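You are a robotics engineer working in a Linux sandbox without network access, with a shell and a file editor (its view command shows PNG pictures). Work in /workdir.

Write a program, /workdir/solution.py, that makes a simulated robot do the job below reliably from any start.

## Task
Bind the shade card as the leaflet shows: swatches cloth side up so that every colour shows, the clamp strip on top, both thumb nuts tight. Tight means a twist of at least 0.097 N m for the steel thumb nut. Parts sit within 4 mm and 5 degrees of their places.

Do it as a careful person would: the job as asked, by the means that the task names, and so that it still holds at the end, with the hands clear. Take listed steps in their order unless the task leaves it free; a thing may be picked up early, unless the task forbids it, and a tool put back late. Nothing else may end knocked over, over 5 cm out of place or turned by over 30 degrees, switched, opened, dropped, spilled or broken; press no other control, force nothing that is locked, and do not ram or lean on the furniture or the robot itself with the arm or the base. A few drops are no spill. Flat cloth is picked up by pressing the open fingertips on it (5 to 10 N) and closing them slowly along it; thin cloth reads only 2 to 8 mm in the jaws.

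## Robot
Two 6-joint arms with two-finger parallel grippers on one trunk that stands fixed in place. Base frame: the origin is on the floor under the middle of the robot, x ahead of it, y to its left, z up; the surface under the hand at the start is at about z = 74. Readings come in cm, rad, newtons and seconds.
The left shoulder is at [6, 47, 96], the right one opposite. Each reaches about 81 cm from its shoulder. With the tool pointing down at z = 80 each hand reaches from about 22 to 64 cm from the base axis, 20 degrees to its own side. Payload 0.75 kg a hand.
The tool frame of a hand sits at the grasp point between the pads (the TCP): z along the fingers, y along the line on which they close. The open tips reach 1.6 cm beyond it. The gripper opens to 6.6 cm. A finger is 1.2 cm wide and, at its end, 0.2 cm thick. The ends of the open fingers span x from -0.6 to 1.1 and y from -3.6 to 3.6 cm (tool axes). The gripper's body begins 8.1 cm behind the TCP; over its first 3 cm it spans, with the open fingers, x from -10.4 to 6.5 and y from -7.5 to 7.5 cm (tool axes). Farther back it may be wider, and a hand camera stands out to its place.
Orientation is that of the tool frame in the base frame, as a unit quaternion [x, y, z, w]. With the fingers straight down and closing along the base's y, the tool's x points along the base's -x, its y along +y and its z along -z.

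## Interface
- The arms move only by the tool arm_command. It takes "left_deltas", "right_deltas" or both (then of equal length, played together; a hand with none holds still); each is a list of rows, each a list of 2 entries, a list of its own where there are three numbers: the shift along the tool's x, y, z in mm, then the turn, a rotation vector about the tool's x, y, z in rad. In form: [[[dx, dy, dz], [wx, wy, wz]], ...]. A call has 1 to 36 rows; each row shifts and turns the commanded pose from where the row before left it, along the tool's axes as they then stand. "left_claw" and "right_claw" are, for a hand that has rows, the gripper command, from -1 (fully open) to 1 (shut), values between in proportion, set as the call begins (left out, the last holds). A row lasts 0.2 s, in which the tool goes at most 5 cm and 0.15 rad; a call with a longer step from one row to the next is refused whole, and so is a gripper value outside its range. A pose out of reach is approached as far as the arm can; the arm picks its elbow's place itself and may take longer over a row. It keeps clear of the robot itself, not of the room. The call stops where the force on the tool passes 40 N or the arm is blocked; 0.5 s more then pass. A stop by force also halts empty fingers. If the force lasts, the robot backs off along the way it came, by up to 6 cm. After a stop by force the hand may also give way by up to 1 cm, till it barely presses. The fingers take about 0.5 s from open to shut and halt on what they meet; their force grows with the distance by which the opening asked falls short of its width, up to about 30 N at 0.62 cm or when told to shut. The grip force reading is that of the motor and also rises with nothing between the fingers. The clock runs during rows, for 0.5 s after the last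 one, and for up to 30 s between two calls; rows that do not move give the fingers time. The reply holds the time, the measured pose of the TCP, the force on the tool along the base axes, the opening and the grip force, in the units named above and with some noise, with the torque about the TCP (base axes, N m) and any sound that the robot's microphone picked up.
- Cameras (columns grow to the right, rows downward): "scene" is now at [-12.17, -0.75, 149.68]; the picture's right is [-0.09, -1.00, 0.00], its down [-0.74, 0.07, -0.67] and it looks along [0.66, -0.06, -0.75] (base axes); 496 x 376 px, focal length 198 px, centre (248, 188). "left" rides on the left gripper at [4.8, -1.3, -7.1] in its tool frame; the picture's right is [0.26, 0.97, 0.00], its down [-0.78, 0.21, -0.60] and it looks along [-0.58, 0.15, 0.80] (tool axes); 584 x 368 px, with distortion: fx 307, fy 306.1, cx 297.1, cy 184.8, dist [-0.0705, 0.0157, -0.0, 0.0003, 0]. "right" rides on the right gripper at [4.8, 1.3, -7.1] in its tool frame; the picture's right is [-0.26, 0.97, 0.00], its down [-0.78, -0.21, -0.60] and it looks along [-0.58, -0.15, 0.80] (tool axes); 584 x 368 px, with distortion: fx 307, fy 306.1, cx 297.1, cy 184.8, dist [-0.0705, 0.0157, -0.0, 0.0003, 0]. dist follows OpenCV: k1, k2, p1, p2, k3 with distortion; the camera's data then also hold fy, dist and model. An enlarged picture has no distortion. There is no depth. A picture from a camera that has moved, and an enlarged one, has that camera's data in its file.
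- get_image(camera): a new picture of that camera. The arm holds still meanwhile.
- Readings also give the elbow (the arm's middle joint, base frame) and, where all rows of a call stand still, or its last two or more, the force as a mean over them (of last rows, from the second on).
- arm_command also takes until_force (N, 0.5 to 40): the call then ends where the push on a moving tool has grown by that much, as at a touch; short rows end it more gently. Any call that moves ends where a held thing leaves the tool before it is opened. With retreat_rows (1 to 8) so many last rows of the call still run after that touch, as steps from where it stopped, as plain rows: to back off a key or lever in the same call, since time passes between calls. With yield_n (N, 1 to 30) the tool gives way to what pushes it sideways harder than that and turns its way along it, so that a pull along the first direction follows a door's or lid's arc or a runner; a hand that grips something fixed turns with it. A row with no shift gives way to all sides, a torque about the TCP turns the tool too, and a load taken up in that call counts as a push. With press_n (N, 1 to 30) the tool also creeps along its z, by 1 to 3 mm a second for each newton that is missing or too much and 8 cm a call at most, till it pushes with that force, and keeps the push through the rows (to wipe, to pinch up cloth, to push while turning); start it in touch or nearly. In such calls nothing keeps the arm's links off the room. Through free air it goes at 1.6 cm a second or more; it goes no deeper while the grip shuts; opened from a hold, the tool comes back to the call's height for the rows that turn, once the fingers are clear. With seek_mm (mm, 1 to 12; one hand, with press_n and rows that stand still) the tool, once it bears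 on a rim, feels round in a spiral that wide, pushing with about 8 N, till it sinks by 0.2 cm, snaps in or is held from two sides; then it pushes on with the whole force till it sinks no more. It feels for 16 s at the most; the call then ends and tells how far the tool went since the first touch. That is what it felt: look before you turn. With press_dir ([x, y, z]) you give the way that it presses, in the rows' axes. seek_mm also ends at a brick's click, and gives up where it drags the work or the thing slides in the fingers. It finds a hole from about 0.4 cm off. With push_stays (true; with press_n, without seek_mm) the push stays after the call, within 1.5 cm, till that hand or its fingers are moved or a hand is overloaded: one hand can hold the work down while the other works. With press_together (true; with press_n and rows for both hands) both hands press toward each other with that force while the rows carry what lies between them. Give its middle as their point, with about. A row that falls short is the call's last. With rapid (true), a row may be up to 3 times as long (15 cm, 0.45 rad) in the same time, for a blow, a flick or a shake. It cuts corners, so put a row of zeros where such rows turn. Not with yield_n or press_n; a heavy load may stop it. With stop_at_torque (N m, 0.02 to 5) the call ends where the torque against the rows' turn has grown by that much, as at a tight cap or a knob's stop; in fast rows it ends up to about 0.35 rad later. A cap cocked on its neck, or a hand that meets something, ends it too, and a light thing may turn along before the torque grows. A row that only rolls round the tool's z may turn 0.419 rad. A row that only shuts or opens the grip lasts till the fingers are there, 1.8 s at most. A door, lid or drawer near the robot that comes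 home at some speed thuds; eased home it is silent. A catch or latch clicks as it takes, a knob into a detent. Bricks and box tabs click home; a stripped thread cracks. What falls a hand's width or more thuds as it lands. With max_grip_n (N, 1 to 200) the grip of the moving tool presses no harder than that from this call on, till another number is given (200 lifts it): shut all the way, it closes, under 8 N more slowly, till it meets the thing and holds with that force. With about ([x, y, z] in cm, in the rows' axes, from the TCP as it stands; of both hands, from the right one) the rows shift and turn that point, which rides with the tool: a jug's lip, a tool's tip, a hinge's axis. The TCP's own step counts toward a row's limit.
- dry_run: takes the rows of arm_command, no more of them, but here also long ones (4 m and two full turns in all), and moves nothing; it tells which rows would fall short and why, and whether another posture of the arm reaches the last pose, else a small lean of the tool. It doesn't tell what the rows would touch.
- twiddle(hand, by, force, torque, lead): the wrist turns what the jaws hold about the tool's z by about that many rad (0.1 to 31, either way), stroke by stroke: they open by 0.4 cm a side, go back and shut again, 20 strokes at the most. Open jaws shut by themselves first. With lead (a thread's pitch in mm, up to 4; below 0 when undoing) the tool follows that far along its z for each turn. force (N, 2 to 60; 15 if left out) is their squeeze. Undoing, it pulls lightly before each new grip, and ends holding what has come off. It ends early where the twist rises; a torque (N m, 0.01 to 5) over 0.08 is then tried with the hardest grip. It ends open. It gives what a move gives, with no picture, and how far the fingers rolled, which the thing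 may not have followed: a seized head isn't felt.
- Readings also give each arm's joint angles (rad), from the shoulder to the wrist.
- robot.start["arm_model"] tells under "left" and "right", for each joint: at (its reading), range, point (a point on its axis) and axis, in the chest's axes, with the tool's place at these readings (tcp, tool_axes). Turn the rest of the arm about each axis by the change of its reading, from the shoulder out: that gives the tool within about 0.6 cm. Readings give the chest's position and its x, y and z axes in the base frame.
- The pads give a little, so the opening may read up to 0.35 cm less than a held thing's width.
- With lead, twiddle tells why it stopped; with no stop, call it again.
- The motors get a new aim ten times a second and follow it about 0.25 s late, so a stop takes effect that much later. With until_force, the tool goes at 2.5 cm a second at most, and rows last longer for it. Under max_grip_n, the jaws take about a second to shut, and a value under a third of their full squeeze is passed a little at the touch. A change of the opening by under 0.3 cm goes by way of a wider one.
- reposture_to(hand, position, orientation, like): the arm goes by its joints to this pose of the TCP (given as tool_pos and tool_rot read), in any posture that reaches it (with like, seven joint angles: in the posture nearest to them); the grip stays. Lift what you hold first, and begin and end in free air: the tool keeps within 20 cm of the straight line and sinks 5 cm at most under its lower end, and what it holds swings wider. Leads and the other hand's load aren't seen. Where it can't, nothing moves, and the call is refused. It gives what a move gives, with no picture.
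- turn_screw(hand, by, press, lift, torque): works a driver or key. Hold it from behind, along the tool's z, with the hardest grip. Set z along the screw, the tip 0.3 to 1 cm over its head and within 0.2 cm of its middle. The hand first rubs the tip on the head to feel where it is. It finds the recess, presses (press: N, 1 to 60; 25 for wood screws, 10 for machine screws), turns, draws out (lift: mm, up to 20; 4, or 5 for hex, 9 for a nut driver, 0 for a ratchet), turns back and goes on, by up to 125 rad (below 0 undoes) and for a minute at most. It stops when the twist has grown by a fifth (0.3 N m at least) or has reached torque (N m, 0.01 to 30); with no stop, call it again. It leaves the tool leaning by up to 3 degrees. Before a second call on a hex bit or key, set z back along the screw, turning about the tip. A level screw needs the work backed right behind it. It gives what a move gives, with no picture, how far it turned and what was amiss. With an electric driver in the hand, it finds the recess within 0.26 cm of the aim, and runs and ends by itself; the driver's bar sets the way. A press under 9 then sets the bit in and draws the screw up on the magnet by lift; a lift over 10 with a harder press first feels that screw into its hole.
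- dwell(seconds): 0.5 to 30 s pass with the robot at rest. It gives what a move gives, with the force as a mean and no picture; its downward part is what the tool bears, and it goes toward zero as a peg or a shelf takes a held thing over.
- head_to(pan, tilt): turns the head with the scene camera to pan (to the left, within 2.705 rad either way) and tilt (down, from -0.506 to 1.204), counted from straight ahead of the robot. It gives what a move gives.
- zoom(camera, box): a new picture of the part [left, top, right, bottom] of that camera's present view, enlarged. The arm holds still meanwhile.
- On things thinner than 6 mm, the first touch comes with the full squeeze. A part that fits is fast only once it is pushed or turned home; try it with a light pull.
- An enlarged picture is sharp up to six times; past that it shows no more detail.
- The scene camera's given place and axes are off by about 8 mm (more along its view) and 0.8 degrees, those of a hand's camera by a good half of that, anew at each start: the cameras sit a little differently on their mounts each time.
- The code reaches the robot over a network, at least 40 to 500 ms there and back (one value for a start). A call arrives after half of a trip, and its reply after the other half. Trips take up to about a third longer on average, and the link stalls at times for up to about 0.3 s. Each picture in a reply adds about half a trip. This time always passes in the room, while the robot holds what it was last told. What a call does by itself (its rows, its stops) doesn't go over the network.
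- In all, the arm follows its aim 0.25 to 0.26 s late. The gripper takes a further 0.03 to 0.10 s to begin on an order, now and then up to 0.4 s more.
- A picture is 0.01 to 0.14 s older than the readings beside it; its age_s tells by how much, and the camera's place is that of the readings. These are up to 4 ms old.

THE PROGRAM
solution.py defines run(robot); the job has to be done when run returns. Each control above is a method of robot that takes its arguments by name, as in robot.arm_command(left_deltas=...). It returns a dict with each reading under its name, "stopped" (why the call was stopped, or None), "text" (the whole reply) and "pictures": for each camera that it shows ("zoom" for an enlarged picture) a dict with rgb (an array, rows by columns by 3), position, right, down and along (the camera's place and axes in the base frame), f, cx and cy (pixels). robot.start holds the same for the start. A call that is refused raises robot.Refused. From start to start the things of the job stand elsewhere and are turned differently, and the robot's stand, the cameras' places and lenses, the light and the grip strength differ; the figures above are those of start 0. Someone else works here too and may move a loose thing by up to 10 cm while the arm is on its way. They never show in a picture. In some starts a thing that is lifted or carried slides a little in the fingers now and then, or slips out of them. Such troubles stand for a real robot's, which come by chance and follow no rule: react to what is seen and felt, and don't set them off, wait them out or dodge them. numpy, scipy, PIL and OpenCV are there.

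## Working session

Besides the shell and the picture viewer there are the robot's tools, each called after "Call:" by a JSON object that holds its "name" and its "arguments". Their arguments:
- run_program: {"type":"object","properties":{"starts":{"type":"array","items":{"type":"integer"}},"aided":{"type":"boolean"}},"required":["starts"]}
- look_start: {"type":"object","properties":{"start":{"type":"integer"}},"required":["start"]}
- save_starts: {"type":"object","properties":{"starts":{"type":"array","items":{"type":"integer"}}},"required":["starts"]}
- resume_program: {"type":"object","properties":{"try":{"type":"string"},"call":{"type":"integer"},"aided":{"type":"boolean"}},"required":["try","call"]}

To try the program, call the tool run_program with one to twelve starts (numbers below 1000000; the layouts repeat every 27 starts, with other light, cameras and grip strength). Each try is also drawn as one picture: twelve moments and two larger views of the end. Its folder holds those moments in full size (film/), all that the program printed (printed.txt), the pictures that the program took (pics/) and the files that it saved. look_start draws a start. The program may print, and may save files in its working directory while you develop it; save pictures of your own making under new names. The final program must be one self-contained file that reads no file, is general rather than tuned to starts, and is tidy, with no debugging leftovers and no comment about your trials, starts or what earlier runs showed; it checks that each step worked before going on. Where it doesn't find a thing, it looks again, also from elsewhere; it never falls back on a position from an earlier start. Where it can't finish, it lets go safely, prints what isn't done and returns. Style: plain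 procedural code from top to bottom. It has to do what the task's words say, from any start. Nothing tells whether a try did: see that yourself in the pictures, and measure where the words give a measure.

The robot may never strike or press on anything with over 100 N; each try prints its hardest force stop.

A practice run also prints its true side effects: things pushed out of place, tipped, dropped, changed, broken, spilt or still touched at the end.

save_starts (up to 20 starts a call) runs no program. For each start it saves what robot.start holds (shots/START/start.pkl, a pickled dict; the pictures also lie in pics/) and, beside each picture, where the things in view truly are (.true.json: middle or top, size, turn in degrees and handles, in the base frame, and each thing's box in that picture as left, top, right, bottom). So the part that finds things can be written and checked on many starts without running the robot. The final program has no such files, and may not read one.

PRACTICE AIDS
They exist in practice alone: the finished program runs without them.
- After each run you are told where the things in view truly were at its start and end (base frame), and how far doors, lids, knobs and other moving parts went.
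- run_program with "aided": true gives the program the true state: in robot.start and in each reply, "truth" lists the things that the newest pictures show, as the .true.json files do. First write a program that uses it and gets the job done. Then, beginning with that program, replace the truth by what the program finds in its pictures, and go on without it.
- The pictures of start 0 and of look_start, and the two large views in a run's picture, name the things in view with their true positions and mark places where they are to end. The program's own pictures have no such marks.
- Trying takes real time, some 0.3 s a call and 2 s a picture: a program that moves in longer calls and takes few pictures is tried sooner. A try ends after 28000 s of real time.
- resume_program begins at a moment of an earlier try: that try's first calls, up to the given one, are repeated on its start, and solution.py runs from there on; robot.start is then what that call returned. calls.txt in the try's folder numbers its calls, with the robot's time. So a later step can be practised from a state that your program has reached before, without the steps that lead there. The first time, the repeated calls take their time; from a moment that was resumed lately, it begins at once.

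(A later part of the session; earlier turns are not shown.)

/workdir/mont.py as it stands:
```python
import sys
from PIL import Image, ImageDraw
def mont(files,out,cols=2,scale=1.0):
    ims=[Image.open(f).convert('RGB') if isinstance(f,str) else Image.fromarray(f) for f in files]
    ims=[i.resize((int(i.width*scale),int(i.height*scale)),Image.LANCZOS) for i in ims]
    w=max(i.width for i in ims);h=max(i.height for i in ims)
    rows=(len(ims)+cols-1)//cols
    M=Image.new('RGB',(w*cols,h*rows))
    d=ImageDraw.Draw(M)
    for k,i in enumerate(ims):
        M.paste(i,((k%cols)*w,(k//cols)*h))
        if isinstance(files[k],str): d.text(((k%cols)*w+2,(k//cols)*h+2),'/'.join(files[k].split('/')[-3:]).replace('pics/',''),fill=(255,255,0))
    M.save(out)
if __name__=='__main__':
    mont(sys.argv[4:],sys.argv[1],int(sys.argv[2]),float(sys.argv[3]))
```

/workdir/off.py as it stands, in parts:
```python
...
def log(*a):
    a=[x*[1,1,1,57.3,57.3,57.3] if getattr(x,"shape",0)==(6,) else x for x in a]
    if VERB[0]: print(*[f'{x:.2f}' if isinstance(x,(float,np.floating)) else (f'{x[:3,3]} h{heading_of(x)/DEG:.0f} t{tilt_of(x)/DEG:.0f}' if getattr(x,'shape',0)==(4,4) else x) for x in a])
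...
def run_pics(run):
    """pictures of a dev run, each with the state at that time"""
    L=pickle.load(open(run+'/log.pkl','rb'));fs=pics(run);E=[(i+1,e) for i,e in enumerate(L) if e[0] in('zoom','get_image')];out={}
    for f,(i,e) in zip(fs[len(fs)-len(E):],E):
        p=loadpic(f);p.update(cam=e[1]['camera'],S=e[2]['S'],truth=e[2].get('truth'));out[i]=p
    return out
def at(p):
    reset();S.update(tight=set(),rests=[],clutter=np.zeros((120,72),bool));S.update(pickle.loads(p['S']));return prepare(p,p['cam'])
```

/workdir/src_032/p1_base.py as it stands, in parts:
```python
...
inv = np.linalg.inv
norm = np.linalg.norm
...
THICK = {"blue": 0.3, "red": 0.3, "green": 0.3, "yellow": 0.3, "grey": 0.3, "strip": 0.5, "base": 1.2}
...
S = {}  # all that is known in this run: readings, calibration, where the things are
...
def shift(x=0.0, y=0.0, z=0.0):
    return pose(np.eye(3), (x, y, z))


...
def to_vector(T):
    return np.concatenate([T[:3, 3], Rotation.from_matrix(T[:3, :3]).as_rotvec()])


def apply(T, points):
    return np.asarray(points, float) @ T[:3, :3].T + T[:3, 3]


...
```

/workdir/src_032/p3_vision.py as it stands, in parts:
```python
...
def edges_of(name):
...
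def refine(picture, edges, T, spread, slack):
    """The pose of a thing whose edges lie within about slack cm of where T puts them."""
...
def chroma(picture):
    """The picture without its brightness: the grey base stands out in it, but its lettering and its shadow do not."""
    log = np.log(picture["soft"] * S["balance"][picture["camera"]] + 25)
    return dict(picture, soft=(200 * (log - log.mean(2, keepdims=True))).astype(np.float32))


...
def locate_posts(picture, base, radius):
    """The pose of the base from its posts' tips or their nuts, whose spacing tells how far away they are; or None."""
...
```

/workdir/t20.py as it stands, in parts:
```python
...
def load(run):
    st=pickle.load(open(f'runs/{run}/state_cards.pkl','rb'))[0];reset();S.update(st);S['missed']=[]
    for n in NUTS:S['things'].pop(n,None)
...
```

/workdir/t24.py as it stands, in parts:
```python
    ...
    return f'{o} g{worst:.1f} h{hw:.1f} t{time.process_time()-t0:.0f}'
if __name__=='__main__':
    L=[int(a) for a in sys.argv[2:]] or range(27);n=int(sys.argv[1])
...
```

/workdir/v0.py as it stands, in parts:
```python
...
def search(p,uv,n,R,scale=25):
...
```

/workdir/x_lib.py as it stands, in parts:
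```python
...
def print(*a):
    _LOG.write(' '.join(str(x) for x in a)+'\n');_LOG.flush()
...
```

Call:
{"name": "run_program", "arguments": {"starts": [219,220,221,222,223,224,225,226,227,228,229,230]}}

```text
start 219: the program ran to its end; ended at 1767 s after 688 calls; force stops 0; side effects: none; picture: runs/033_start219/film.png
truly, at the start (base frame, cm): shade card base middle [57.4, 2.4, 77.3], turned -56.0 degrees; blue swatch middle [54.7, -22.6, 76.6], turned -90.0 degrees; red swatch middle [54.6, 16.9, 76.6], turned -90.0 degrees; green swatch middle [52.6, 36.9, 76.6], turned -90.0 degrees; yellow swatch middle [51.7, -12.1, 76.6], turned -90.0 degrees; grey swatch middle [50.6, 26.9, 76.6], turned -90.0 degrees; clamp strip middle [58.7, -33.5, 76.6], turned -90.0 degrees; steel thumb nut middle [35.3, -15.4, 74.7], turned 91.0 degrees; steel thumb nut middle [52.1, -37.5, 75.9], turned -144.0 degrees; swatch board middle [54.7, 2.4, 75.2], turned -90.0 degrees; pink face towel middle [44.4, -52.6, 76.3], its own corners [[52.6, -52.9, 75.7], [50.3, -60.5, 74.7], [46.8, -62.8, 75.8], [36.8, -45.2, 81.9]], 38% lying open
truly, at the end (base frame, cm): shade card base middle [31.1, 5.6, 76.1], turned 16.0 degrees; blue swatch middle [31.1, 5.9, 75.4], turned 16.0 degrees; red swatch middle [30.7, 7.2, 75.7], turned 16.0 degrees; green swatch middle [30.3, 8.6, 76.0], turned 16.0 degrees; yellow swatch middle [29.9, 9.9, 76.3], turned 16.0 degrees; grey swatch middle [29.6, 11.2, 76.6], turned 16.0 degrees; clamp strip middle [28.9, 13.6, 77.0], turned 16.0 degrees; steel thumb nut middle [26.9, 13.1, 78.0], turned -85.0 degrees; pink face towel middle [44.4, -52.6, 76.3], its own corners [[52.6, -52.9, 75.7], [50.3, -60.5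, 74.7], [46.8, -62.8, 75.8], [36.8, -45.2, 81.9]], 38% lying open; towel basket middle [54.5, -53.6, 77.0], turned -90.0 degrees; green face towel middle [63.2, -53.9, 76.9], its own corners [[57.7, -46.2, 75.7], [62.2, -53.4, 74.7], [71.9, -62.7, 79.5], [63.5, -44.5, 76.9]], 29% lying open
The shade card is bound and both nuts are tight.

start 220: the program ran to its end; ended at 1090 s after 471 calls; force stops 0; side effects: none; picture: runs/033_start220/film.png
truly, at the start (base frame, cm): shade card base middle [40.6, 3.5, 77.3], turned 78.0 degrees; blue swatch middle [51.0, -19.3, 76.6], turned -91.0 degrees; red swatch middle [51.9, 20.2, 76.6], turned -91.0 degrees; green swatch middle [50.4, 40.2, 76.6], turned -91.0 degrees; yellow swatch middle [48.3, -8.7, 76.6], turned -91.0 degrees; grey swatch middle [48.2, 30.3, 76.6], turned -91.0 degrees; clamp strip middle [54.8, -30.4, 76.6], turned -91.0 degrees; swatch board middle [51.6, 5.7, 75.2], turned -91.0 degrees; pink face towel middle [44.4, -52.6, 76.3], its own corners [[52.6, -52.9, 75.7], [50.3, -60.5, 74.7], [46.8, -62.8, 75.8], [36.8, -45.2, 81.9]], 38% lying open; shade card leaflet middle [81.8, 8.4, 87.3], turned -89.0 degrees
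truly, at the end (base frame, cm): shade card base middle [30.3, -2.4, 76.1], turned 176.0 degrees; blue swatch middle [30.2, -2.8, 75.4], turned 176.0 degrees; red swatch middle [30.2, -4.2, 75.7], turned 176.0 degrees; green swatch middle [30.0, -5.6, 76.0], turned 176.0 degrees; yellow swatch middle [29.9, -7.0, 76.3], turned 176.0 degrees; grey swatch middle [30.0, -8.3, 76.6], turned 175.0 degrees; clamp strip middle [29.7, -10.7, 77.0], turned 176.0 degrees; steel thumb nut middle [27.7, -10.7, 78.0], turned 104.0 degrees; steel thumb nut middle [31.7, -10.9, 78.0], turned -68.0 degrees; pink face towel middle [44.4, -52.6, 76.3], its own corners [[52.6, -52.9, 75.7], [50.3, -60.5, 74.7], [46.8, -62.8, 75.8], [36.8, -45.2, 81.9]], 38% lying open; towel basket middle [54.5, -53.6, 77.0], turned -90.0 degrees; green face towel middle [63.2, -53.9, 76.9], its own corners [[57.7, -46.2, 75.7], [62.2, -53.4, 74.7], [71.9, -62.7, 79.5], [63.5, -44.5, 76.9]], 29% lying open
The shade card is bound and both nuts are tight.

start 221: the program ran to its end; ended at 1123 s after 457 calls; force stops 0; side effects: none; picture: runs/033_start221/film.png
truly, at the start (base frame, cm): shade card base middle [50.5, 0.8, 77.3], turned -106.0 degrees; blue swatch middle [53.4, -22.5, 76.6], turned -90.0 degrees; red swatch middle [53.5, 17.0, 76.6], turned -90.0 degrees; green swatch middle [51.5, 37.1, 76.6], turned -90.0 degrees; yellow swatch middle [50.4, -11.9, 76.6], turned -90.0 degrees; grey swatch middle [49.5, 27.1, 76.6], turned -90.0 degrees; clamp strip middle [57.4, -33.5, 76.6], turned -90.0 degrees; steel thumb nut middle [42.0, -10.6, 75.9], turned -108.0 degrees; steel thumb nut middle [65.5, -10.9, 75.9], turned -96.0 degrees; swatch board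 middle [53.5, 2.5, 75.2], turned -90.0 degrees; pink face towel middle [44.4, -52.6, 76.3], its own corners [[52.6, -52.9, 75.7], [50.3, -60.5, 74.7], [46.8, -62.8, 75.8], [36.8, -45.2, 81.9]], 38% lying open
truly, at the end (base frame, cm): shade card base middle [30.6, -0.3, 76.1], turned 169.0 degrees; blue swatch middle [30.5, -0.7, 75.4], turned 169.0 degrees; red swatch middle [30.3, -2.1, 75.7], turned 169.0 degrees; green swatch middle [30.0, -3.4, 76.0], turned 169.0 degrees; yellow swatch middle [29.7, -4.8, 76.3], turned 169.0 degrees; grey swatch middle [29.5, -6.2, 76.6], turned 169.0 degrees; clamp strip middle [29.0, -8.6, 77.0], turned 169.0 degrees; steel thumb nut middle [31.0, -9.0, 78.0], turned -88.0 degrees; pink face towel middle [44.4, -52.6, 76.3], its own corners [[52.6, -52.9, 75.7], [50.3, -60.5, 74.7], [46.8, -62.8, 75.8], [36.8, -45.2, 81.9]], 38% lying open; towel basket middle [54.5, -53.6, 77.0], turned -90.0 degrees; green face towel middle [63.2, -53.9, 76.9], its own corners [[57.7, -46.2, 75.7], [62.2, -53.4, 74.7], [71.9, -62.7, 79.5], [63.5, -44.5, 76.9]], 29% lying open
The shade card is bound and both nuts are tight.

start 222: the program ran to its end; ended at 1199 s after 434 calls; force stops 0; side effects: none; picture: runs/033_start222/film.png
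truly, at the start (base frame, cm): shade card base middle [32.4, 12.5, 77.0], turned 10.0 degrees; blue swatch middle [52.0, -17.6, 76.6], turned -87.0 degrees; red swatch middle [50.2, 21.9, 76.6], turned -87.0 degrees; green swatch middle [47.4, 41.8, 76.6], turned -87.0 degrees; yellow swatch middle [48.5, -7.2, 76.6], turned -87.0 degrees; grey swatch middle [45.8, 31.7, 76.6], turned -87.0 degrees; clamp strip middle [56.5, -28.4, 76.6], turned -87.0 degrees; steel thumb nut middle [59.1, -37.2, 74.7], turned 6.0 degrees; steel thumb nut middle [65.6, -13.5, 75.9], turned 125.0 degrees; swatch board middle [50.9, 7.4, 75.2], turned -87.0 degrees
truly, at the end (base frame, cm): shade card base middle [30.2, 4.7, 76.1], turned 3.0 degrees; blue swatch middle [30.2, 5.0, 75.4], turned 3.0 degrees; red swatch middle [30.1, 6.4, 75.7], turned 3.0 degrees; green swatch middle [30.0, 7.8, 76.0], turned 3.0 degrees; yellow swatch middle [30.0, 9.2, 76.3], turned 3.0 degrees; grey swatch middle [30.0, 10.6, 76.6], turned 3.0 degrees; clamp strip middle [29.9, 13.0, 77.0], turned 2.0 degrees; steel thumb nut middle [27.8, 13.0, 78.0], turned -164.0 degrees; steel thumb nut middle [31.8, 13.2, 78.0], turned 39.0 degrees; pink face towel middle [44.4, -52.6, 76.3], its own corners [[52.6, -52.9, 75.7], [50.3, -60.5, 74.7], [46.8, -62.8, 75.8], [36.8, -45.2, 81.9]], 38% lying open; towel basket middle [54.5, -53.6, 77.0], turned -90.0 degrees; green face towel middle [63.2, -53.9, 76.9], its own corners [[57.7, -46.2, 75.7], [62.2, -53.4, 74.7], [71.9, -62.7, 79.5], [63.5, -44.5, 76.9]], 29% lying open
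The shade card is bound and both nuts are tight.

start 223: the program ran to its end; ended at 1268 s after 492 calls; force stops 0; side effects: none; picture: runs/033_start223/film.png
truly, at the start (base frame, cm): shade card base middle [43.8, 2.2, 77.3], turned 73.0 degrees; blue swatch middle [53.3, -21.7, 76.6], turned -88.0 degrees; red swatch middle [52.1, 17.8, 76.6], turned -88.0 degrees; green swatch middle [49.5, 37.8, 76.6], turned -88.0 degrees; yellow swatch middle [50.0, -11.2, 76.6], turned -88.0 degrees; grey swatch middle [47.8, 27.7, 76.6], turned -88.0 degrees; clamp strip middle [57.6, -32.5, 76.6], turned -88.0 degrees; steel thumb nut middle [49.8, -41.6, 74.7], turned -1.0 degrees; steel thumb nut middle [54.6, -27.5, 75.9], turned 19.0 degrees; swatch board middle [52.5, 3.3, 75.2], turned -88.0 degrees; pink face towel middle [44.4, -52.6, 76.3], its own corners [[52.6, -52.9, 75.7], [50.3, -60.5, 74.7], [46.8, -62.8, 75.8], [36.8, -45.2, 81.9]], 38% lying open; towel basket middle [54.5, -53.6, 77.0], turned -90.0 degrees; green face towel middle [63.2, -53.9, 76.9], its own corners [[57.7, -46.2, 75.7], [62.2, -53.4, 74.7], [71.9, -62.7, 79.5], [63.5, -44.5, 76.9]], 29% lying open
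truly, at the end (base frame, cm): shade card base middle [31.5, 2.2, 76.1], turned 3.0 degrees; blue swatch middle [31.6, 2.5, 75.4], turned 3.0 degrees; red swatch middle [31.4, 3.9, 75.7], turned 3.0 degrees; green swatch middle [31.3, 5.3, 76.0], turned 3.0 degrees; yellow swatch middle [31.3, 6.7, 76.3], turned 3.0 degrees; grey swatch middle [31.2, 8.1, 76.6], turned 4.0 degrees; clamp strip middle [31.0, 10.6, 77.0], turned 3.0 degrees; steel thumb nut middle [33.0, 10.7, 78.0], turned 149.0 degrees; steel thumb nut middle [29.0, 10.5, 78.0], turned 108.0 degrees; pink face towel middle [44.4, -52.6, 76.3], its own corners [[52.6, -52.9, 75.7], [50.3, -60.5, 74.7], [46.8, -62.8, 75.8], [36.8, -45.2, 81.9]], 38% lying open; towel basket middle [54.5, -53.6, 77.0], turned -90.0 degrees; green face towel middle [63.2, -53.9, 76.9], its own corners [[57.7, -46.2, 75.7], [62.2, -53.4, 74.7], [71.9, -62.7, 79.5], [63.5, -44.5, 76.9]], 29% lying open
The shade card is bound and both nuts are tight.

start 224: the program ran to its end; ended at 965 s after 404 calls; force stops 0; side effects: none; picture: runs/033_start224/film.png
truly, at the start (base frame, cm): shade card base middle [57.2, 3.8, 77.3], turned 87.0 degrees; blue swatch middle [50.3, -22.5, 76.6], turned -94.0 degrees; red swatch middle [52.9, 16.9, 76.6], turned -94.0 degrees; green swatch middle [52.2, 37.0, 76.6], turned -94.0 degrees; yellow swatch middle [48.0, -11.9, 76.6], turned -94.0 degrees; grey swatch middle [49.5, 27.1, 76.6], turned -94.0 degrees; clamp strip middle [53.5, -33.8, 76.6], turned -94.0 degrees; steel thumb nut middle [38.6, -6.5, 75.9], turned 116.0 degrees; steel thumb nut middle [59.7, -30.6, 75.9], turned 74.0 degrees; pink face towel middle [44.4, -57.6, 76.3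], its own corners [[52.6, -57.9, 75.7], [50.3, -65.5, 74.7], [46.8, -67.8, 75.8], [36.8, -50.2, 81.9]], 38% lying open; swatch board middle [51.9, 2.4, 75.2], turned -94.0 degrees; towel basket middle [54.5, -58.6, 77.0], turned -90.0 degrees; green face towel middle [63.2, -58.9, 76.9], its own corners [[57.7, -51.2, 75.7], [62.2, -58.4, 74.7], [71.9, -67.7, 79.5], [63.5, -49.5, 76.9]], 29% lying open
truly, at the end (base frame, cm): shade card base middle [30.6, -1.7, 76.1], turned 174.0 degrees; blue swatch middle [30.5, -2.0, 75.4], turned 174.0 degrees; red swatch middle [30.5, -3.3, 75.7], turned 174.0 degrees; green swatch middle [30.4, -4.7, 76.0], turned 174.0 degrees; yellow swatch middle [30.2, -6.2, 76.3], turned 174.0 degrees; grey swatch middle [30.0, -7.6, 76.6], turned 174.0 degrees; clamp strip middle [29.8, -10.0, 77.0], turned 174.0 degrees; steel thumb nut middle [31.7, -10.2, 78.0], turned -35.0 degrees; steel thumb nut middle [27.8, -9.8, 78.0], turned 140.0 degrees; pink face towel middle [44.4, -57.6, 76.3], its own corners [[52.6, -57.9, 75.7], [50.3, -65.5, 74.7], [46.8, -67.8, 75.8], [36.8, -50.2, 81.9]], 38% lying open; towel basket middle [54.5, -58.6, 77.0], turned -90.0 degrees; green face towel middle [63.2, -58.9, 76.9], its own corners [[57.7, -51.2, 75.7], [62.2, -58.4, 74.7], [71.9, -67.7, 79.5], [63.5, -49.5, 76.9]], 29% lying open
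The shade card is bound and both nuts are tight.

start 225: the program ran to its end; ended at 953 s after 377 calls; force stops 0; side effects: none; picture: runs/033_start225/film.png
truly, at the start (base frame, cm): shade card base middle [38.2, -2.2, 77.3], turned -103.0 degrees; blue swatch middle [54.9, -25.2, 76.6], turned -89.0 degrees; red swatch middle [54.5, 14.3, 76.6], turned -89.0 degrees; green swatch middle [52.3, 34.2, 76.6], turned -89.0 degrees; yellow swatch middle [51.8, -14.8, 76.6], turned -89.0 degrees; grey swatch middle [50.4, 24.2, 76.6], turned -89.0 degrees; clamp strip middle [59.0, -36.2, 76.6], turned -89.0 degrees; steel thumb nut middle [39.4, -13.8, 75.9], turned 180.0 degrees; steel thumb nut middle [43.3, -31.2, 75.9], turned -117.0 degrees; swatch board middle [54.6, -0.2, 75.2], turned -89.0 degrees; pink face towel middle [44.4, -57.6, 76.3], its own corners [[52.6, -57.9, 75.7], [50.3, -65.5, 74.7], [46.8, -67.8, 75.8], [36.8, -50.2, 81.9]], 38% lying open; towel basket middle [54.5, -58.6, 77.0], turned -90.0 degrees; green face towel middle [63.2, -58.9, 76.9], its own corners [[57.7, -51.2, 75.7], [62.2, -58.4, 74.7], [71.9, -67.7, 79.5], [63.5, -49.5, 76.9]], 29% lying open
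truly, at the end (base frame, cm): shade card base middle [29.3, -3.7, 76.1], turned 176.0 degrees; blue swatch middle [29.3, -4.0, 75.4], turned 176.0 degrees; red swatch middle [29.2, -5.4, 75.7], turned 176.0 degrees; green swatch middle [29.0, -6.8, 76.0], turned 176.0 degrees; yellow swatch middle [29.0, -8.1, 76.3], turned 177.0 degrees; grey swatch middle [28.9, -9.5, 76.6], turned 175.0 degrees; clamp strip middle [28.7, -12.0, 77.0], turned 175.0 degrees; steel thumb nut middle [26.7, -11.9, 78.0], turned 116.0 degrees; steel thumb nut middle [30.7, -12.2, 78.0], turned -80.0 degrees; pink face towel middle [44.4, -57.6, 76.3], its own corners [[52.6, -57.9, 75.7], [50.3, -65.5, 74.7], [46.8, -67.8, 75.8], [36.8, -50.2, 81.9]], 38% lying open; towel basket middle [54.5, -58.6, 77.0], turned -90.0 degrees; green face towel middle [63.2, -58.9, 76.9], its own corners [[57.7, -51.2, 75.7], [62.2, -58.4, 74.7], [71.9, -67.7, 79.5], [63.5, -49.5, 76.9]], 29% lying open
The shade card is bound and both nuts are tight.

start 226: the program ran to its end; ended at 992 s after 421 calls; force stops 0; side effects: none; picture: runs/033_start226/film.png
truly, at the start (base frame, cm): shade card base middle [37.4, 1.0, 77.2], turned 96.0 degrees; blue swatch middle [55.0, -22.0, 76.6], turned -90.0 degrees; red swatch middle [55.0, 17.5, 76.6], turned -90.0 degrees; green swatch middle [53.0, 37.5, 76.6], turned -90.0 degrees; yellow swatch middle [52.0, -11.5, 76.6], turned -90.0 degrees; grey swatch middle [51.0, 27.5, 76.6], turned -90.0 degrees; clamp strip middle [59.0, -33.0, 76.6], turned -90.0 degrees; steel thumb nut middle [61.4, -40.4, 75.9], turned -163.0 degrees; steel thumb nut middle [37.3, -31.3, 74.7], turned -89.0 degrees; swatch board middle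 [55.0, 3.0, 75.2], turned -90.0 degrees; pink face towel middle [44.4, -52.6, 76.3], its own corners [[52.6, -52.9, 75.7], [50.3, -60.5, 74.7], [46.9, -62.7, 75.8], [36.8, -45.1, 81.9]], 38% lying open
truly, at the end (base frame, cm): shade card base middle [31.0, -0.3, 76.1], turned 162.0 degrees; blue swatch middle [30.9, -0.6, 75.4], turned 162.0 degrees; red swatch middle [30.5, -2.0, 75.7], turned 162.0 degrees; green swatch middle [30.1, -3.2, 76.0], turned 163.0 degrees; yellow swatch middle [29.6, -4.6, 76.3], turned 162.0 degrees; grey swatch middle [29.3, -6.0, 76.6], turned 162.0 degrees; clamp strip middle [28.5, -8.3, 77.0], turned 162.0 degrees; steel thumb nut middle [26.5, -7.7, 78.0], turned -79.0 degrees; steel thumb nut middle [30.4, -8.9, 78.0], turned 116.0 degrees; pink face towel middle [44.4, -52.7, 76.3], its own corners [[52.6, -52.9, 75.7], [50.3, -60.6, 74.7], [46.8, -62.8, 75.7], [36.8, -45.2, 81.9]], 38% lying open; towel basket middle [54.5, -53.7, 77.0], turned -90.0 degrees; green face towel middle [63.2, -54.0, 76.9], its own corners [[57.7, -46.2, 75.7], [62.2, -53.4, 74.7], [71.9, -62.7, 79.4], [63.5, -44.6, 76.9]], 29% lying open
The shade card is bound and both nuts are tight.

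start 227: the program ran to its end; ended at 1119 s after 429 calls; force stops 0; side effects: none; picture: runs/033_start227/film.png
truly, at the start (base frame, cm): shade card base middle [46.4, 3.1, 77.3], turned -91.0 degrees; blue swatch middle [54.2, -21.2, 76.6], turned -90.0 degrees; red swatch middle [54.0, 18.3, 76.6], turned -90.0 degrees; green swatch middle [51.9, 38.3, 76.6], turned -90.0 degrees; yellow swatch middle [51.1, -10.7, 76.6], turned -90.0 degrees; grey swatch middle [50.0, 28.3, 76.6], turned -90.0 degrees; clamp strip middle [58.2, -32.2, 76.6], turned -90.0 degrees; steel thumb nut middle [55.2, -26.2, 75.9], turned 170.0 degrees; steel thumb nut middle [67.6, -31.7, 75.9], turned 57.0 degrees; swatch board middle [54.1, 3.8, 75.2], turned -90.0 degrees; pink face towel middle [44.4, -52.6, 76.3], its own corners [[52.6, -52.9, 75.7], [50.3, -60.5, 74.7], [46.8, -62.8, 75.8], [36.8, -45.2, 81.9]], 38% lying open
truly, at the end (base frame, cm): shade card base middle [29.4, -4.1, 76.1], turned 175.0 degrees; blue swatch middle [29.3, -4.5, 75.4], turned 176.0 degrees; red swatch middle [29.3, -5.9, 75.7], turned 176.0 degrees; green swatch middle [29.2, -7.3, 76.0], turned 176.0 degrees; yellow swatch middle [29.0, -8.7, 76.3], turned 176.0 degrees; grey swatch middle [29.0, -10.0, 76.6], turned 175.0 degrees; clamp strip middle [28.7, -12.5, 77.0], turned 175.0 degrees; steel thumb nut middle [26.7, -12.3, 78.0], turned -141.0 degrees; steel thumb nut middle [30.7, -12.7, 78.0], turned 84.0 degrees; pink face towel middle [44.4, -52.6, 76.3], its own corners [[52.6, -52.9, 75.7], [50.3, -60.5, 74.7], [46.8, -62.8, 75.8], [36.8, -45.2, 81.9]], 38% lying open; towel basket middle [54.5, -53.6, 77.0], turned -90.0 degrees; green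 face towel middle [63.2, -53.9, 76.9], its own corners [[57.7, -46.2, 75.7], [62.2, -53.4, 74.7], [71.9, -62.7, 79.5], [63.5, -44.5, 76.9]], 29% lying open
The shade card is bound and both nuts are tight.

start 228: the program ran to its end; ended at 902 s after 399 calls; force stops 0; side effects: none; picture: runs/033_start228/film.png
truly, at the start (base frame, cm): shade card base middle [41.6, 7.5, 77.3], turned 110.0 degrees; blue swatch middle [53.9, -18.7, 76.6], turned -90.0 degrees; red swatch middle [53.9, 20.8, 76.6], turned -90.0 degrees; green swatch middle [51.9, 40.8, 76.6], turned -90.0 degrees; yellow swatch middle [50.9, -8.2, 76.6], turned -90.0 degrees; grey swatch middle [49.9, 30.8, 76.6], turned -90.0 degrees; clamp strip middle [57.9, -29.7, 76.6], turned -90.0 degrees; steel thumb nut middle [42.2, -5.0, 75.9], turned 27.0 degrees; steel thumb nut middle [38.1, -11.7, 75.9], turned 71.0 degrees; swatch board middle [53.9, 6.3, 75.2], turned -90.0 degrees
truly, at the end (base frame, cm): shade card base middle [30.7, 1.8, 76.1], turned 167.0 degrees; blue swatch middle [30.7, 1.5, 75.4], turned 167.0 degrees; red swatch middle [30.4, 0.2, 75.7], turned 167.0 degrees; green swatch middle [29.8, -1.2, 76.0], turned 169.0 degrees; yellow swatch middle [29.5, -2.6, 76.3], turned 169.0 degrees; grey swatch middle [29.3, -3.9, 76.6], turned 169.0 degrees; clamp strip middle [28.9, -6.4, 77.0], turned 166.0 degrees; steel thumb nut middle [30.8, -6.8, 78.0], turned 51.0 degrees; steel thumb nut middle [26.9, -5.9, 78.0], turned 30.0 degrees; pink face towel middle [44.4, -52.6, 76.3], its own corners [[52.6, -52.9, 75.7], [50.3, -60.5, 74.7], [46.9, -62.7, 75.8], [36.8, -45.1, 81.9]], 38% lying open; towel basket middle [54.5, -53.6, 77.0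], turned -90.0 degrees; green face towel middle [63.2, -53.9, 76.9], its own corners [[57.7, -46.1, 75.7], [62.2, -53.4, 74.7], [71.9, -62.7, 79.5], [63.5, -44.5, 76.9]], 29% lying open
The shade card is bound and both nuts are tight.

start 229: the program ran to its end; ended at 1077 s after 495 calls; force stops 0; side effects: none; picture: runs/033_start229/film.png
truly, at the start (base frame, cm): shade card base middle [33.6, -4.4, 76.9], turned 12.0 degrees; blue swatch middle [53.3, -19.1, 76.6], turned -91.0 degrees; red swatch middle [54.1, 20.4, 76.6], turned -91.0 degrees; green swatch middle [52.5, 40.4, 76.6], turned -91.0 degrees; yellow swatch middle [50.5, -8.5, 76.6], turned -91.0 degrees; grey swatch middle [50.3, 30.5, 76.6], turned -91.0 degrees; clamp strip middle [57.1, -30.2, 76.6], turned -91.0 degrees; steel thumb nut middle [59.0, -10.7, 75.9], turned -96.0 degrees; steel thumb nut middle [61.1, -36.8, 75.9], turned 48.0 degrees; pink face towel middle [44.4, -52.6, 76.3], its own corners [[52.6, -52.9, 75.7], [50.3, -60.5, 74.7], [46.9, -62.7, 75.8], [36.8, -45.1, 81.9]], 38% lying open; towel basket middle [54.5, -53.6, 77.0], turned -90.0 degrees; green face towel middle [63.2, -53.9, 76.9], its own corners [[57.7, -46.1, 75.7], [62.2, -53.4, 74.7], [71.9, -62.7, 79.5], [63.5, -44.5, 76.9]], 29% lying open; swatch board middle [53.8, 5.9, 75.2], turned -91.0 degrees
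truly, at the end (base frame, cm): shade card base middle [29.9, -1.0, 76.1], turned 11.0 degrees; blue swatch middle [29.9, -0.7, 75.4], turned 11.0 degrees; red swatch middle [29.6, 0.7, 75.7], turned 11.0 degrees; green swatch middle [29.4, 2.1, 76.0], turned 11.0 degrees; yellow swatch middle [29.1, 3.4, 76.3], turned 11.0 degrees; grey swatch middle [28.8, 4.7, 76.6], turned 11.0 degrees; clamp strip middle [28.4, 7.2, 77.0], turned 10.0 degrees; steel thumb nut middle [26.4, 6.8, 78.0], turned -69.0 degrees; steel thumb nut middle [30.3, 7.6, 78.0], turned 102.0 degrees; pink face towel middle [44.4, -52.6, 76.3], its own corners [[52.6, -52.9, 75.7], [50.3, -60.5, 74.7], [46.9, -62.7, 75.8], [36.8, -45.1, 81.9]], 38% lying open; towel basket middle [54.5, -53.6, 77.0], turned -90.0 degrees; green face towel middle [63.2, -53.9, 76.9], its own corners [[57.7, -46.1, 75.7], [62.2, -53.4, 74.7], [71.9, -62.7, 79.5], [63.5, -44.5, 76.9]], 29% lying open
The shade card is bound and both nuts are tight.

start 230: the program ran to its end; ended at 1070 s after 437 calls; force stops 0; side effects: none; picture: runs/033_start230/film.png
truly, at the start (base frame, cm): shade card base middle [46.2, 2.7, 77.3], turned -92.0 degrees; blue swatch middle [55.0, -22.0, 76.6], turned -90.0 degrees; red swatch middle [55.0, 17.5, 76.6], turned -90.0 degrees; green swatch middle [53.0, 37.5, 76.6], turned -90.0 degrees; yellow swatch middle [52.0, -11.5, 76.6], turned -90.0 degrees; grey swatch middle [51.0, 27.5, 76.6], turned -90.0 degrees; clamp strip middle [59.0, -33.0, 76.6], turned -90.0 degrees; steel thumb nut middle [59.5, -28.0, 75.9], turned -99.0 degrees; steel thumb nut middle [58.2, -5.1, 75.9], turned -4.0 degrees; swatch board middle [55.0, 3.0, 75.2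], turned -90.0 degrees
truly, at the end (base frame, cm): shade card base middle [31.2, -1.7, 76.1], turned 178.0 degrees; blue swatch middle [31.2, -2.0, 75.4], turned 178.0 degrees; red swatch middle [31.1, -3.4, 75.7], turned 178.0 degrees; green swatch middle [31.1, -4.8, 76.0], turned 178.0 degrees; yellow swatch middle [30.9, -6.2, 76.3], turned 178.0 degrees; grey swatch middle [30.9, -7.6, 76.6], turned 178.0 degrees; clamp strip middle [30.8, -10.1, 77.0], turned 178.0 degrees; steel thumb nut middle [32.9, -10.2, 78.0], turned 80.0 degrees; steel thumb nut middle [28.9, -10.0, 78.0], turned 45.0 degrees; pink face towel middle [44.4, -52.6, 76.3], its own corners [[52.6, -52.9, 75.7], [50.3, -60.5, 74.7], [46.9, -62.7, 75.8], [36.8, -45.1, 81.9]], 38% lying open; towel basket middle [54.5, -53.6, 77.0], turned -90.0 degrees; green face towel middle [63.2, -53.9, 76.9], its own corners [[57.7, -46.2, 75.7], [62.2, -53.4, 74.7], [71.9, -62.7, 79.5], [63.5, -44.5, 76.9]], 29% lying open
The shade card is bound and both nuts are tight.
```

```bash
cd /workdir
python mont.py m.png 4 0.55 $(for s in $(seq 219 230); do ls runs/033_start$s/pics/*.png | tail -2 | head -1; done)
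python - <<'E'
import numpy as np
D={219:"31.1 5.6 16 31.1 5.9 16 30.7 7.2 16 30.3 8.6 16 29.9 9.9 16 29.6 11.2 16 28.9 13.6 16",
220:"30.3 -2.4 176 30.2 -2.8 176 30.2 -4.2 176 30.0 -5.6 176 29.9 -7.0 176 30.0 -8.3 175 29.7 -10.7 176",
221:"30.6 -0.3 169 30.5 -0.7 169 30.3 -2.1 169 30.0 -3.4 169 29.7 -4.8 169 29.5 -6.2 169 29.0 -8.6 169",
222:"30.2 4.7 3 30.2 5.0 3 30.1 6.4 3 30.0 7.8 3 30.0 9.2 3 30.0 10.6 3 29.9 13.0 2",
223:"31.5 2.2 3 31.6 2.5 3 31.4 3.9 3 31.3 5.3 3 31.3 6.7 3 31.2 8.1 4 31.0 10.6 3",
224:"30.6 -1.7 174 30.5 -2.0 174 30.5 -3.3 174 30.4 -4.7 174 30.2 -6.2 174 30.0 -7.6 174 29.8 -10.0 174",
225:"29.3 -3.7 176 29.3 -4.0 176 29.2 -5.4 176 29.0 -6.8 176 29.0 -8.1 177 28.9 -9.5 175 28.7 -12.0 175",
226:"31.0 -0.3 162 30.9 -0.6 162 30.5 -2.0 162 30.1 -3.2 163 29.6 -4.6 162 29.3 -6.0 162 28.5 -8.3 162",
227:"29.4 -4.1 175 29.3 -4.5 176 29.3 -5.9 176 29.2 -7.3 176 29.0 -8.7 176 29.0 -10.0 175 28.7 -12.5 175",
228:"30.7 1.8 167 30.7 1.5 167 30.4 0.2 167 29.8 -1.2 169 29.5 -2.6 169 29.3 -3.9 169 28.9 -6.4 166",
229:"29.9 -1.0 11 29.9 -0.7 11 29.6 0.7 11 29.4 2.1 11 29.1 3.4 11 28.8 4.7 11 28.4 7.2 10",
230:"31.2 -1.7 178 31.2 -2.0 178 31.1 -3.4 178 31.1 -4.8 178 30.9 -6.2 178 30.9 -7.6 178 30.8 -10.1 178"}
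L=np.array([19,16.2,13.4,10.6,7.8,2.8])
for s,t in D.items():
    v=np.array(t.split(),float).reshape(-1,3);h=np.radians(v[0,2]+90);d=np.array([np.cos(h),np.sin(h)])
    want=v[0,:2]+np.outer(8.5+1.4-L/2,d)
    print(s,'worst mm %.1f'%(10*np.linalg.norm(v[1:,:2]-want,axis=1).max()),'deg',abs(v[1:,2]-v[0,2]).max())
import glob,json,os
for r in sorted(glob.glob('runs/03[23]_*')):
    o=''
    for f in sorted(glob.glob(r+'/pics/*.png'))[16:]:
        j=json.load(open(f[:-3]+'json'));k=os.path.basename(f)[4]
        p=j.get('position') or j.get('pos')
        o+='S' if p[2]>130 else k
    print(r[-3:],o)
E
```

```text
219 worst mm 2.3 deg 0.0
220 worst mm 1.8 deg 1.0
221 worst mm 0.5 deg 0.0
222 worst mm 2.4 deg 1.0
223 worst mm 1.6 deg 1.0
224 worst mm 2.3 deg 0.0
225 worst mm 1.9 deg 1.0
226 worst mm 1.7 deg 1.0
227 worst mm 1.5 deg 1.0
228 worst mm 2.2 deg 2.0
229 worst mm 1.9 deg 1.0
230 worst mm 1.7 deg 0.0
207 SSSSSrrrrrrrzzrlllzzllllzzlrrrzzrlllzzlrrrzzrzzzzzzzzzzzzzzzzzzzzzzzzz
208 SSSSSrrrrrzzrlllzzllllzzlrrrzzrlllzzlrrrzrzzrzzzzzzzzzzzzzzzzzzzzzzzzzzzzz
209 SSSSSllllrrrzzrlllzzllllzzlrrrzzrlllzzlrrrzzrzzzzzzzzzzzzzzzzzzzzzzzzzzzzzz
210 SSSSSllllrrrzzrlllzzllllzzlrrrzzrlllzzlrrrzrzzrzzzzzzzzzzzzzzzzzzzzzzzzz
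211 SSSSSllllrrrzzrlllzzllllzzlrrrzzrlllzzlrrrzzrzzzzzzzzzzzzzzzzzzzzzzzzz
212 SSSSSllrrrzzrlllzlzzllllzzlrrrzzrlllzzlrrrzzrzzzzzzzzzzzzzzzzzzzzzzzzzzzzzzzzzzzz
213 SSSSSzzllllrrrzzrlllzzllllzzlrrrzzrlllzzlrrrzzrzzzzzzzzzzzzzzzzzzzzzzzzz
214 SSSSSlllllrrrzzrllSSllllllllllzzllllzzlrrrrzzrlllzzlrrrzzrzzzrzzzzzzzzzzzzzzzzzzzzzzzzzzzzzzzzzzzzzzzz
215 SSSSSlllrrrzzrlllzzllllzzlrrrzzrlllzzlrrrzzrzzzzzzzzzzzzzzzzzzzzzzzzzz
216 SSSSSllllrrrzzrlllzzllllzzlrrrzzrlllzzlrrrzrzzrzzzzzzzzzzzzzzzzzzzzzzzzzzzzzzzzz
217 SSSSSzzllllrrSSrrrzzrlllzzllllzzlrrrzzrlllzlzlzzlrrrzzrzzzzzzzzzzzzzzzzzzzzzzzzz
218 SSSSSllllrrrzzrlllzzllllzlzzlrrrzzrlllzzlrrrzrzzrzzzzzzzzzzzzzzzzzzzzzzzzzzzzzzzz
219 SSSSSlllllrrrzzrlllzlzlzlzzllllzlzlzzlrrrzzrlllzlzlzlzlzzlrrrzzrzzzzzzzzzzzzzzzzzzzzzzzzzzzzzzz
220 SSSSSrrrrrrrzzrlllzzllllzzlrrrzzrlllzzlrrrzzrrrrzzrrrrzrzzrzzzzzzzzzzzzzzzzzzzzzzzzzzzz
221 SSSSSrrrrrrzzrlllzzllllzzlrrrzzrlllzzlrrrzzrrrrrrrrrrzrzzrzzzzzzzzzzzzzzzzzzzzzzzzzzz
222 SSSSSzlllrrrzzrlllzzllllzzlrrrzzrlllzzlrrrzzrzzzzzzzzzzzzzzzzSSzzzzzzzzzzzzzzzz
223 SSSSSlllrrrzzrlllzzlllSSlllzlzlzlzzlrrSSrrrzzrlllzzlrrrzzrzzzzzzzzzzzzzzzzzzzzzzzzzzzzzzzz
224 SSSSSzzlllrrrzzrlllzzllllzzlrrrzzrlllzzlrrrzzrrrrrrzzrzzzzzzzzzzzzzzzzzzzzzzzzz
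225 SSSSSzzrrrrrzzrlllzzllllzzlrrrzzrlllzzlrrrzzrzzzzzzzzzzzzzzzzzzzzzzzzz
226 SSSSSrrrrrrzzrlllzzllllzzlrrrzzrlllzzlrrrzzrzzzzzzzzzzzzzzzzzzzzzzzzzzzzzzz
227 SSSSSlllrrrzzrlllzzllllzzlrrrzzrlllzlzzlrrrzzrzzzzzzzzzzzzzzzzSSzzzzzzzzzzzzzzz
228 SSSSSrrrrrrzzrlllzzllllzzlrrrzzrlllzzlrrrzzrrrrzzrzzzzzzzzzzzzzzzzzzzzzzzzzz
229 SSSSSrrrrrrzzrlllzzllllzzlrrSSrrrzzrlllzzlrrrzzrzzzzzzzzzzzzzzzzzzzzzzzzzlzzzzzzzzz
230 SSSSSzzlllrrrzzrlllzzllllzzlrrrzzrlllzzlrrrzzrzzzzzzzzzzzzzzzzzzzzzzzzzzzzz
```

View /workdir/m.png

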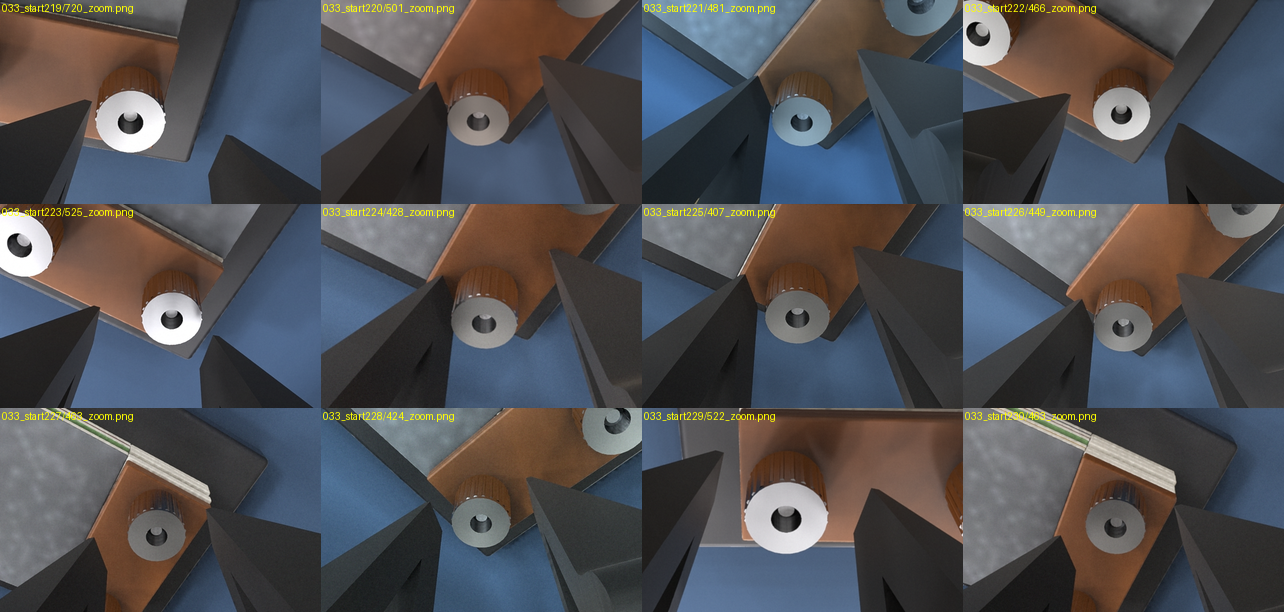

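```bash
cd /workdir; python - <<'E'
import glob
from mont import mont
def sel(s,a,b): return sorted(glob.glob(f'runs/033_start{s}/pics/*.png'))[16:][a:b]
mont(sel(221,41,57)+sel(220,42,46)+sel(224,41,44)+sel(219,-1,None),'m.png',4,0.55)
E
```

```text
(no output)
```

View /workdir/m.png

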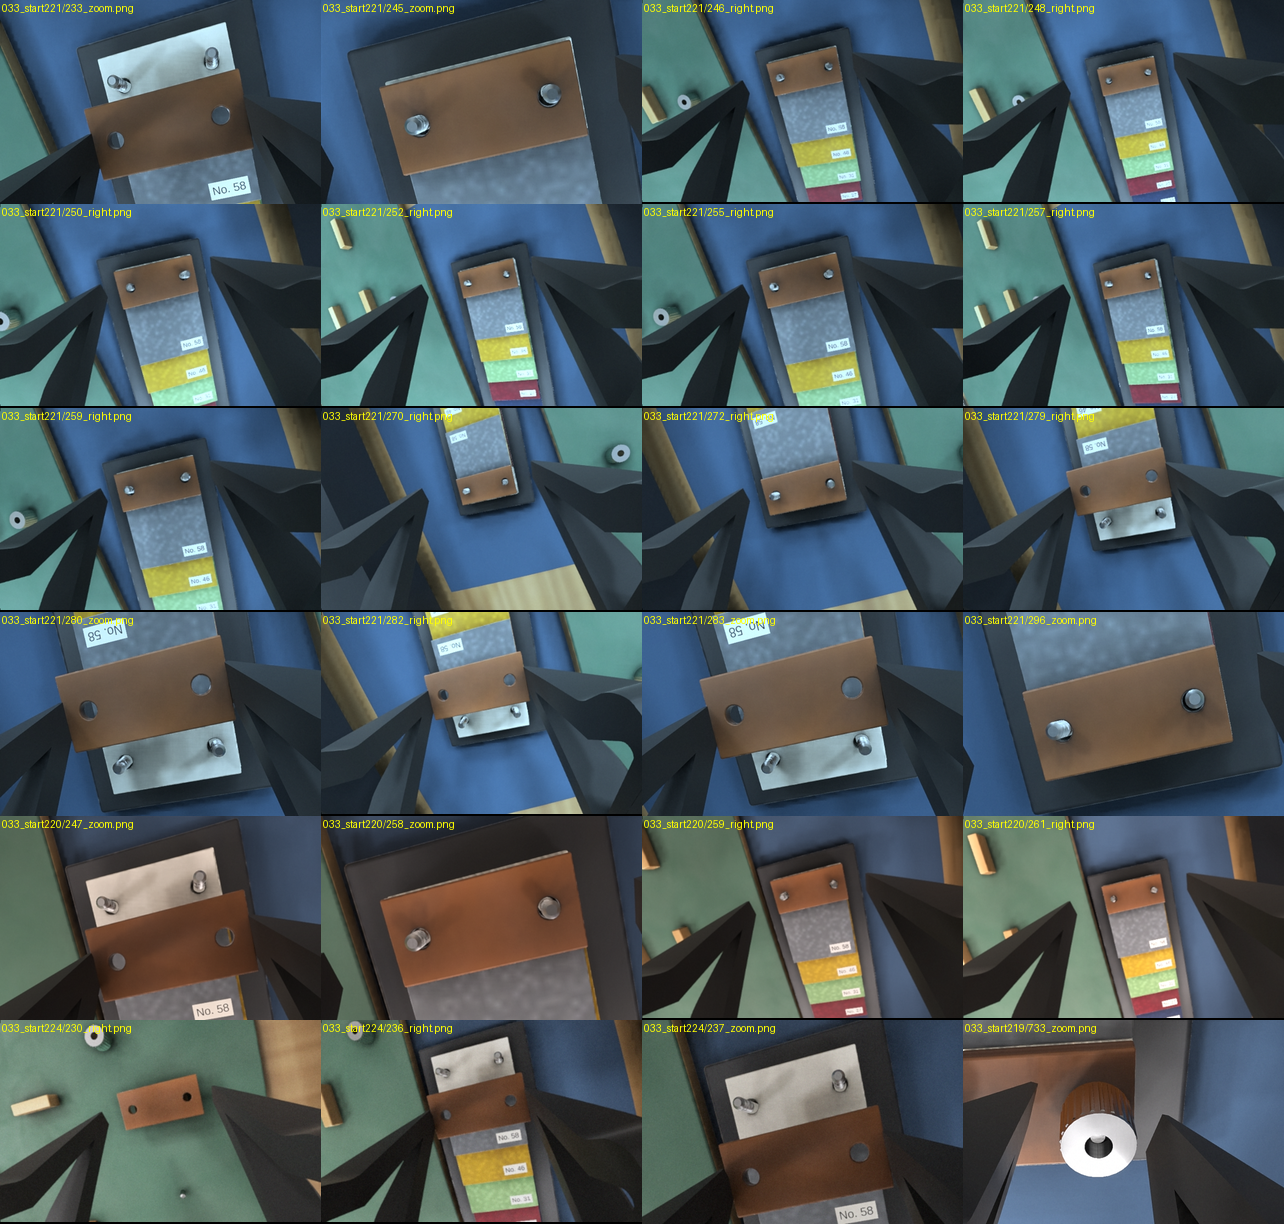

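```bash
cd /workdir; python - <<'E'
import glob,re,numpy as np
np.set_printoptions(precision=2,suppress=True,linewidth=170)
A={}
for f in sorted(glob.glob('runs/02[89]_*/log.txt')+glob.glob('runs/03[01]_*/log.txt')):
    L=open(f).read().split('\n')
    for i,l in enumerate(L):
        m=re.search(r'laid \[(.*)\]',l)
        if m:
            v=np.array(m[1].split(),float);k=re.search(r'see_card (\w+) ([\d.]+) (\d)',L[i-1]);A.setdefault(k[1],[]).append(v)
            if k[1]=='strip' and (abs(v[2])>.2 or np.linalg.norm(v[3:])>2.5 or k[3]!='1'):print(f[5:-8],l[:6],k[2],k[3],v)
for k,v in A.items():print(k,len(v),np.mean(v,0),np.std(v,0))
E
cat dl.py
```

```text
028_start123 [212 5 0.96 1 [ 0.03  0.04  0.72 -1.68  1.06 -1.24]
028_start129 [319 8 1.00 1 [-0.04  0.02  0.39 -2.98  0.61 -0.19]
028_start132 [329 8 0.96 1 [-0.01 -0.05  0.21 -2.89  0.73 -0.26]
029_start147 [208 4 0.85 1 [-0.02  0.16  0.33 -8.65 -0.29 -0.45]
029_start153 [203 5 0.94 1 [ 0.13  0.07  0.14 -2.82  1.8   0.31]
030_start152 [201 4 0.98 1 [ 0.03  0.09  0.41 -0.97  0.72  0.29]
030_start152 [221 4 1.00 1 [-0.01  0.08  0.18 -2.35  0.89  0.36]
blue 42 [ 0.03 -0.03  0.04  0.07 -0.8   0.17] [0.04 0.04 0.05 0.27 0.61 0.33]
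red 41 [ 0.02  0.02  0.09 -0.18 -0.23  0.03] [0.03 0.04 0.05 0.35 0.45 0.26]
green 41 [ 0.03  0.01  0.07 -0.43  0.14 -0.08] [0.03 0.04 0.05 0.55 0.4  0.43]
yellow 41 [ 0.03 -0.01  0.12  0.27 -0.49 -0.02] [0.04 0.04 0.07 0.46 0.32 0.74]
grey 41 [ 0.03  0.01  0.13 -0.43  0.09 -0.11] [0.05 0.04 0.07 0.72 0.44 0.55]
strip 45 [ 0.04 -0.02  0.12 -0.68  0.15  0.01] [0.04 0.05 0.12 1.56 0.47 0.32]
import glob,json,pickle,numpy as np
from PIL import Image
def loadpic(f):
    d=json.load(open(f[:-4]+'.json'))
    d={k:(np.array(v) if isinstance(v,list) else v) for k,v in d.items()}
    d['rgb']=np.array(Image.open(f).convert('RGB'));d['file']=f
    return d
def pics(run): return [f for f in sorted(glob.glob(run+'/pics/*.png'),key=lambda f:int(f.split('/')[-1].split('_')[0])) if not f.split('/')[-1].startswith('000')]
def loadrun(run):
    log=pickle.load(open(run+'/log.pkl','rb'));fs=pics(run);out=[];r=None
    for e in log:
        if 'time' in e[2]: r=e[2]
        if e[0] in('zoom','get_image'):
            p=loadpic(fs[len(out)]);p['r']=r;p['cam']=e[1]['camera'];p['truth']=e[2].get('truth');p['cmd']=e[3];out.append(p)
    return out
```

```bash
cd /workdir; cat > t26.py <<'E'
from off import *
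import re,os
if not os.path.exists('t26.pkl'):
    D=[]
    for f in sorted(glob.glob('runs/02[89]_*/log.txt')+glob.glob('runs/03[01]_*/log.txt')):
        L=open(f).read().split('\n');P=None
        for i,l in enumerate(L):
            if ' laid ' in l and 'strip' in L[i-1]:
                c=int(l[1:].split()[0]);P=P or run_pics(f[:-8]);D.append((f[5:-8],c,P[c-1],P[c]))
    pickle.dump(D,open('t26.pkl','wb'))
D=pickle.load(open('t26.pkl','rb'))
def sil(picture,name,T):
    edges=edges_of(name);eye=apply(inv(T),picture["pose"][:3,3])
    edges[:,2]=np.where(((eye-edges[:,:3])*edges[:,6:]).sum(1)>0,-THICK[name],0);return edges
if __name__=='__main__':
  R={}
  for n,c,a,b in D:
    close=at(a);base=S['things']['base'];posts=locate_posts(close,base,1)
    wide=at(b);on=shift(z=2.0)
    if posts is not None: base=shift(z=base[2,3]-posts[2,3])@posts
    T0=base@on;sp=[.5,.5,.5,.1,.1,.1]
    tz=[t['centre'][2] for t in b['truth'] or [] if 'strip' in t['name']]
    if tz!=[77.0]:print(n,c,tz)
    for k,(p,E) in dict(A=(wide,edges_of('strip')),B=(close,edges_of('strip')),C=(chroma(close),sil(close,'strip',T0)),D=(chroma(wide),sil(wide,'strip',T0))).items():
        T,ag,_=refine(p,E,T0,sp,0.3);v=to_vector(inv(T0)@T)*[1,1,1,57.3,57.3,57.3];R.setdefault(k,[]).append([*v,ag])
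  for k,v in R.items():print(k,np.mean(v,0),np.std(v,0),np.min(v,0),np.max(v,0))
E
python t26.py
```

```text
028_start123 212 [77.3]
028_start129 319 [77.2]
030_start152 201 [77.3]
A [ 0.04 -0.02  0.13 -0.99  0.25  0.04  0.99] [0.04 0.05 0.13 1.86 0.71 0.32 0.03] [-0.05 -0.1   0.02 -7.12 -1.69 -1.15  0.85] [0.14 0.15 0.76 2.26 2.37 0.75 1.  ]
B [ 0.03 -0.02  0.01 -0.49 -4.45  0.13  0.8 ] [0.04 0.05 0.1  1.41 4.68 0.49 0.11] [ -0.07  -0.08  -0.14  -3.28 -11.47  -1.55   0.58] [0.09 0.08 0.51 2.2  5.86 1.12 1.  ]
C [ 0.03 -0.02  0.09  0.32 -0.7  -0.05  0.95] [0.05 0.05 0.09 1.16 1.26 0.45 0.06] [-0.09 -0.09 -0.02 -2.46 -4.59 -2.23  0.75] [0.09 0.09 0.52 5.7  2.5  0.81 1.  ]
D [ 0.06 -0.02  0.29 -1.05 -0.01 -0.04  0.96] [0.06 0.06 0.1  1.89 1.66 0.58 0.04] [-0.11 -0.13  0.08 -5.21 -6.14 -2.83  0.85] [0.12 0.13 0.6  5.32 5.95 1.35 1.  ]
```

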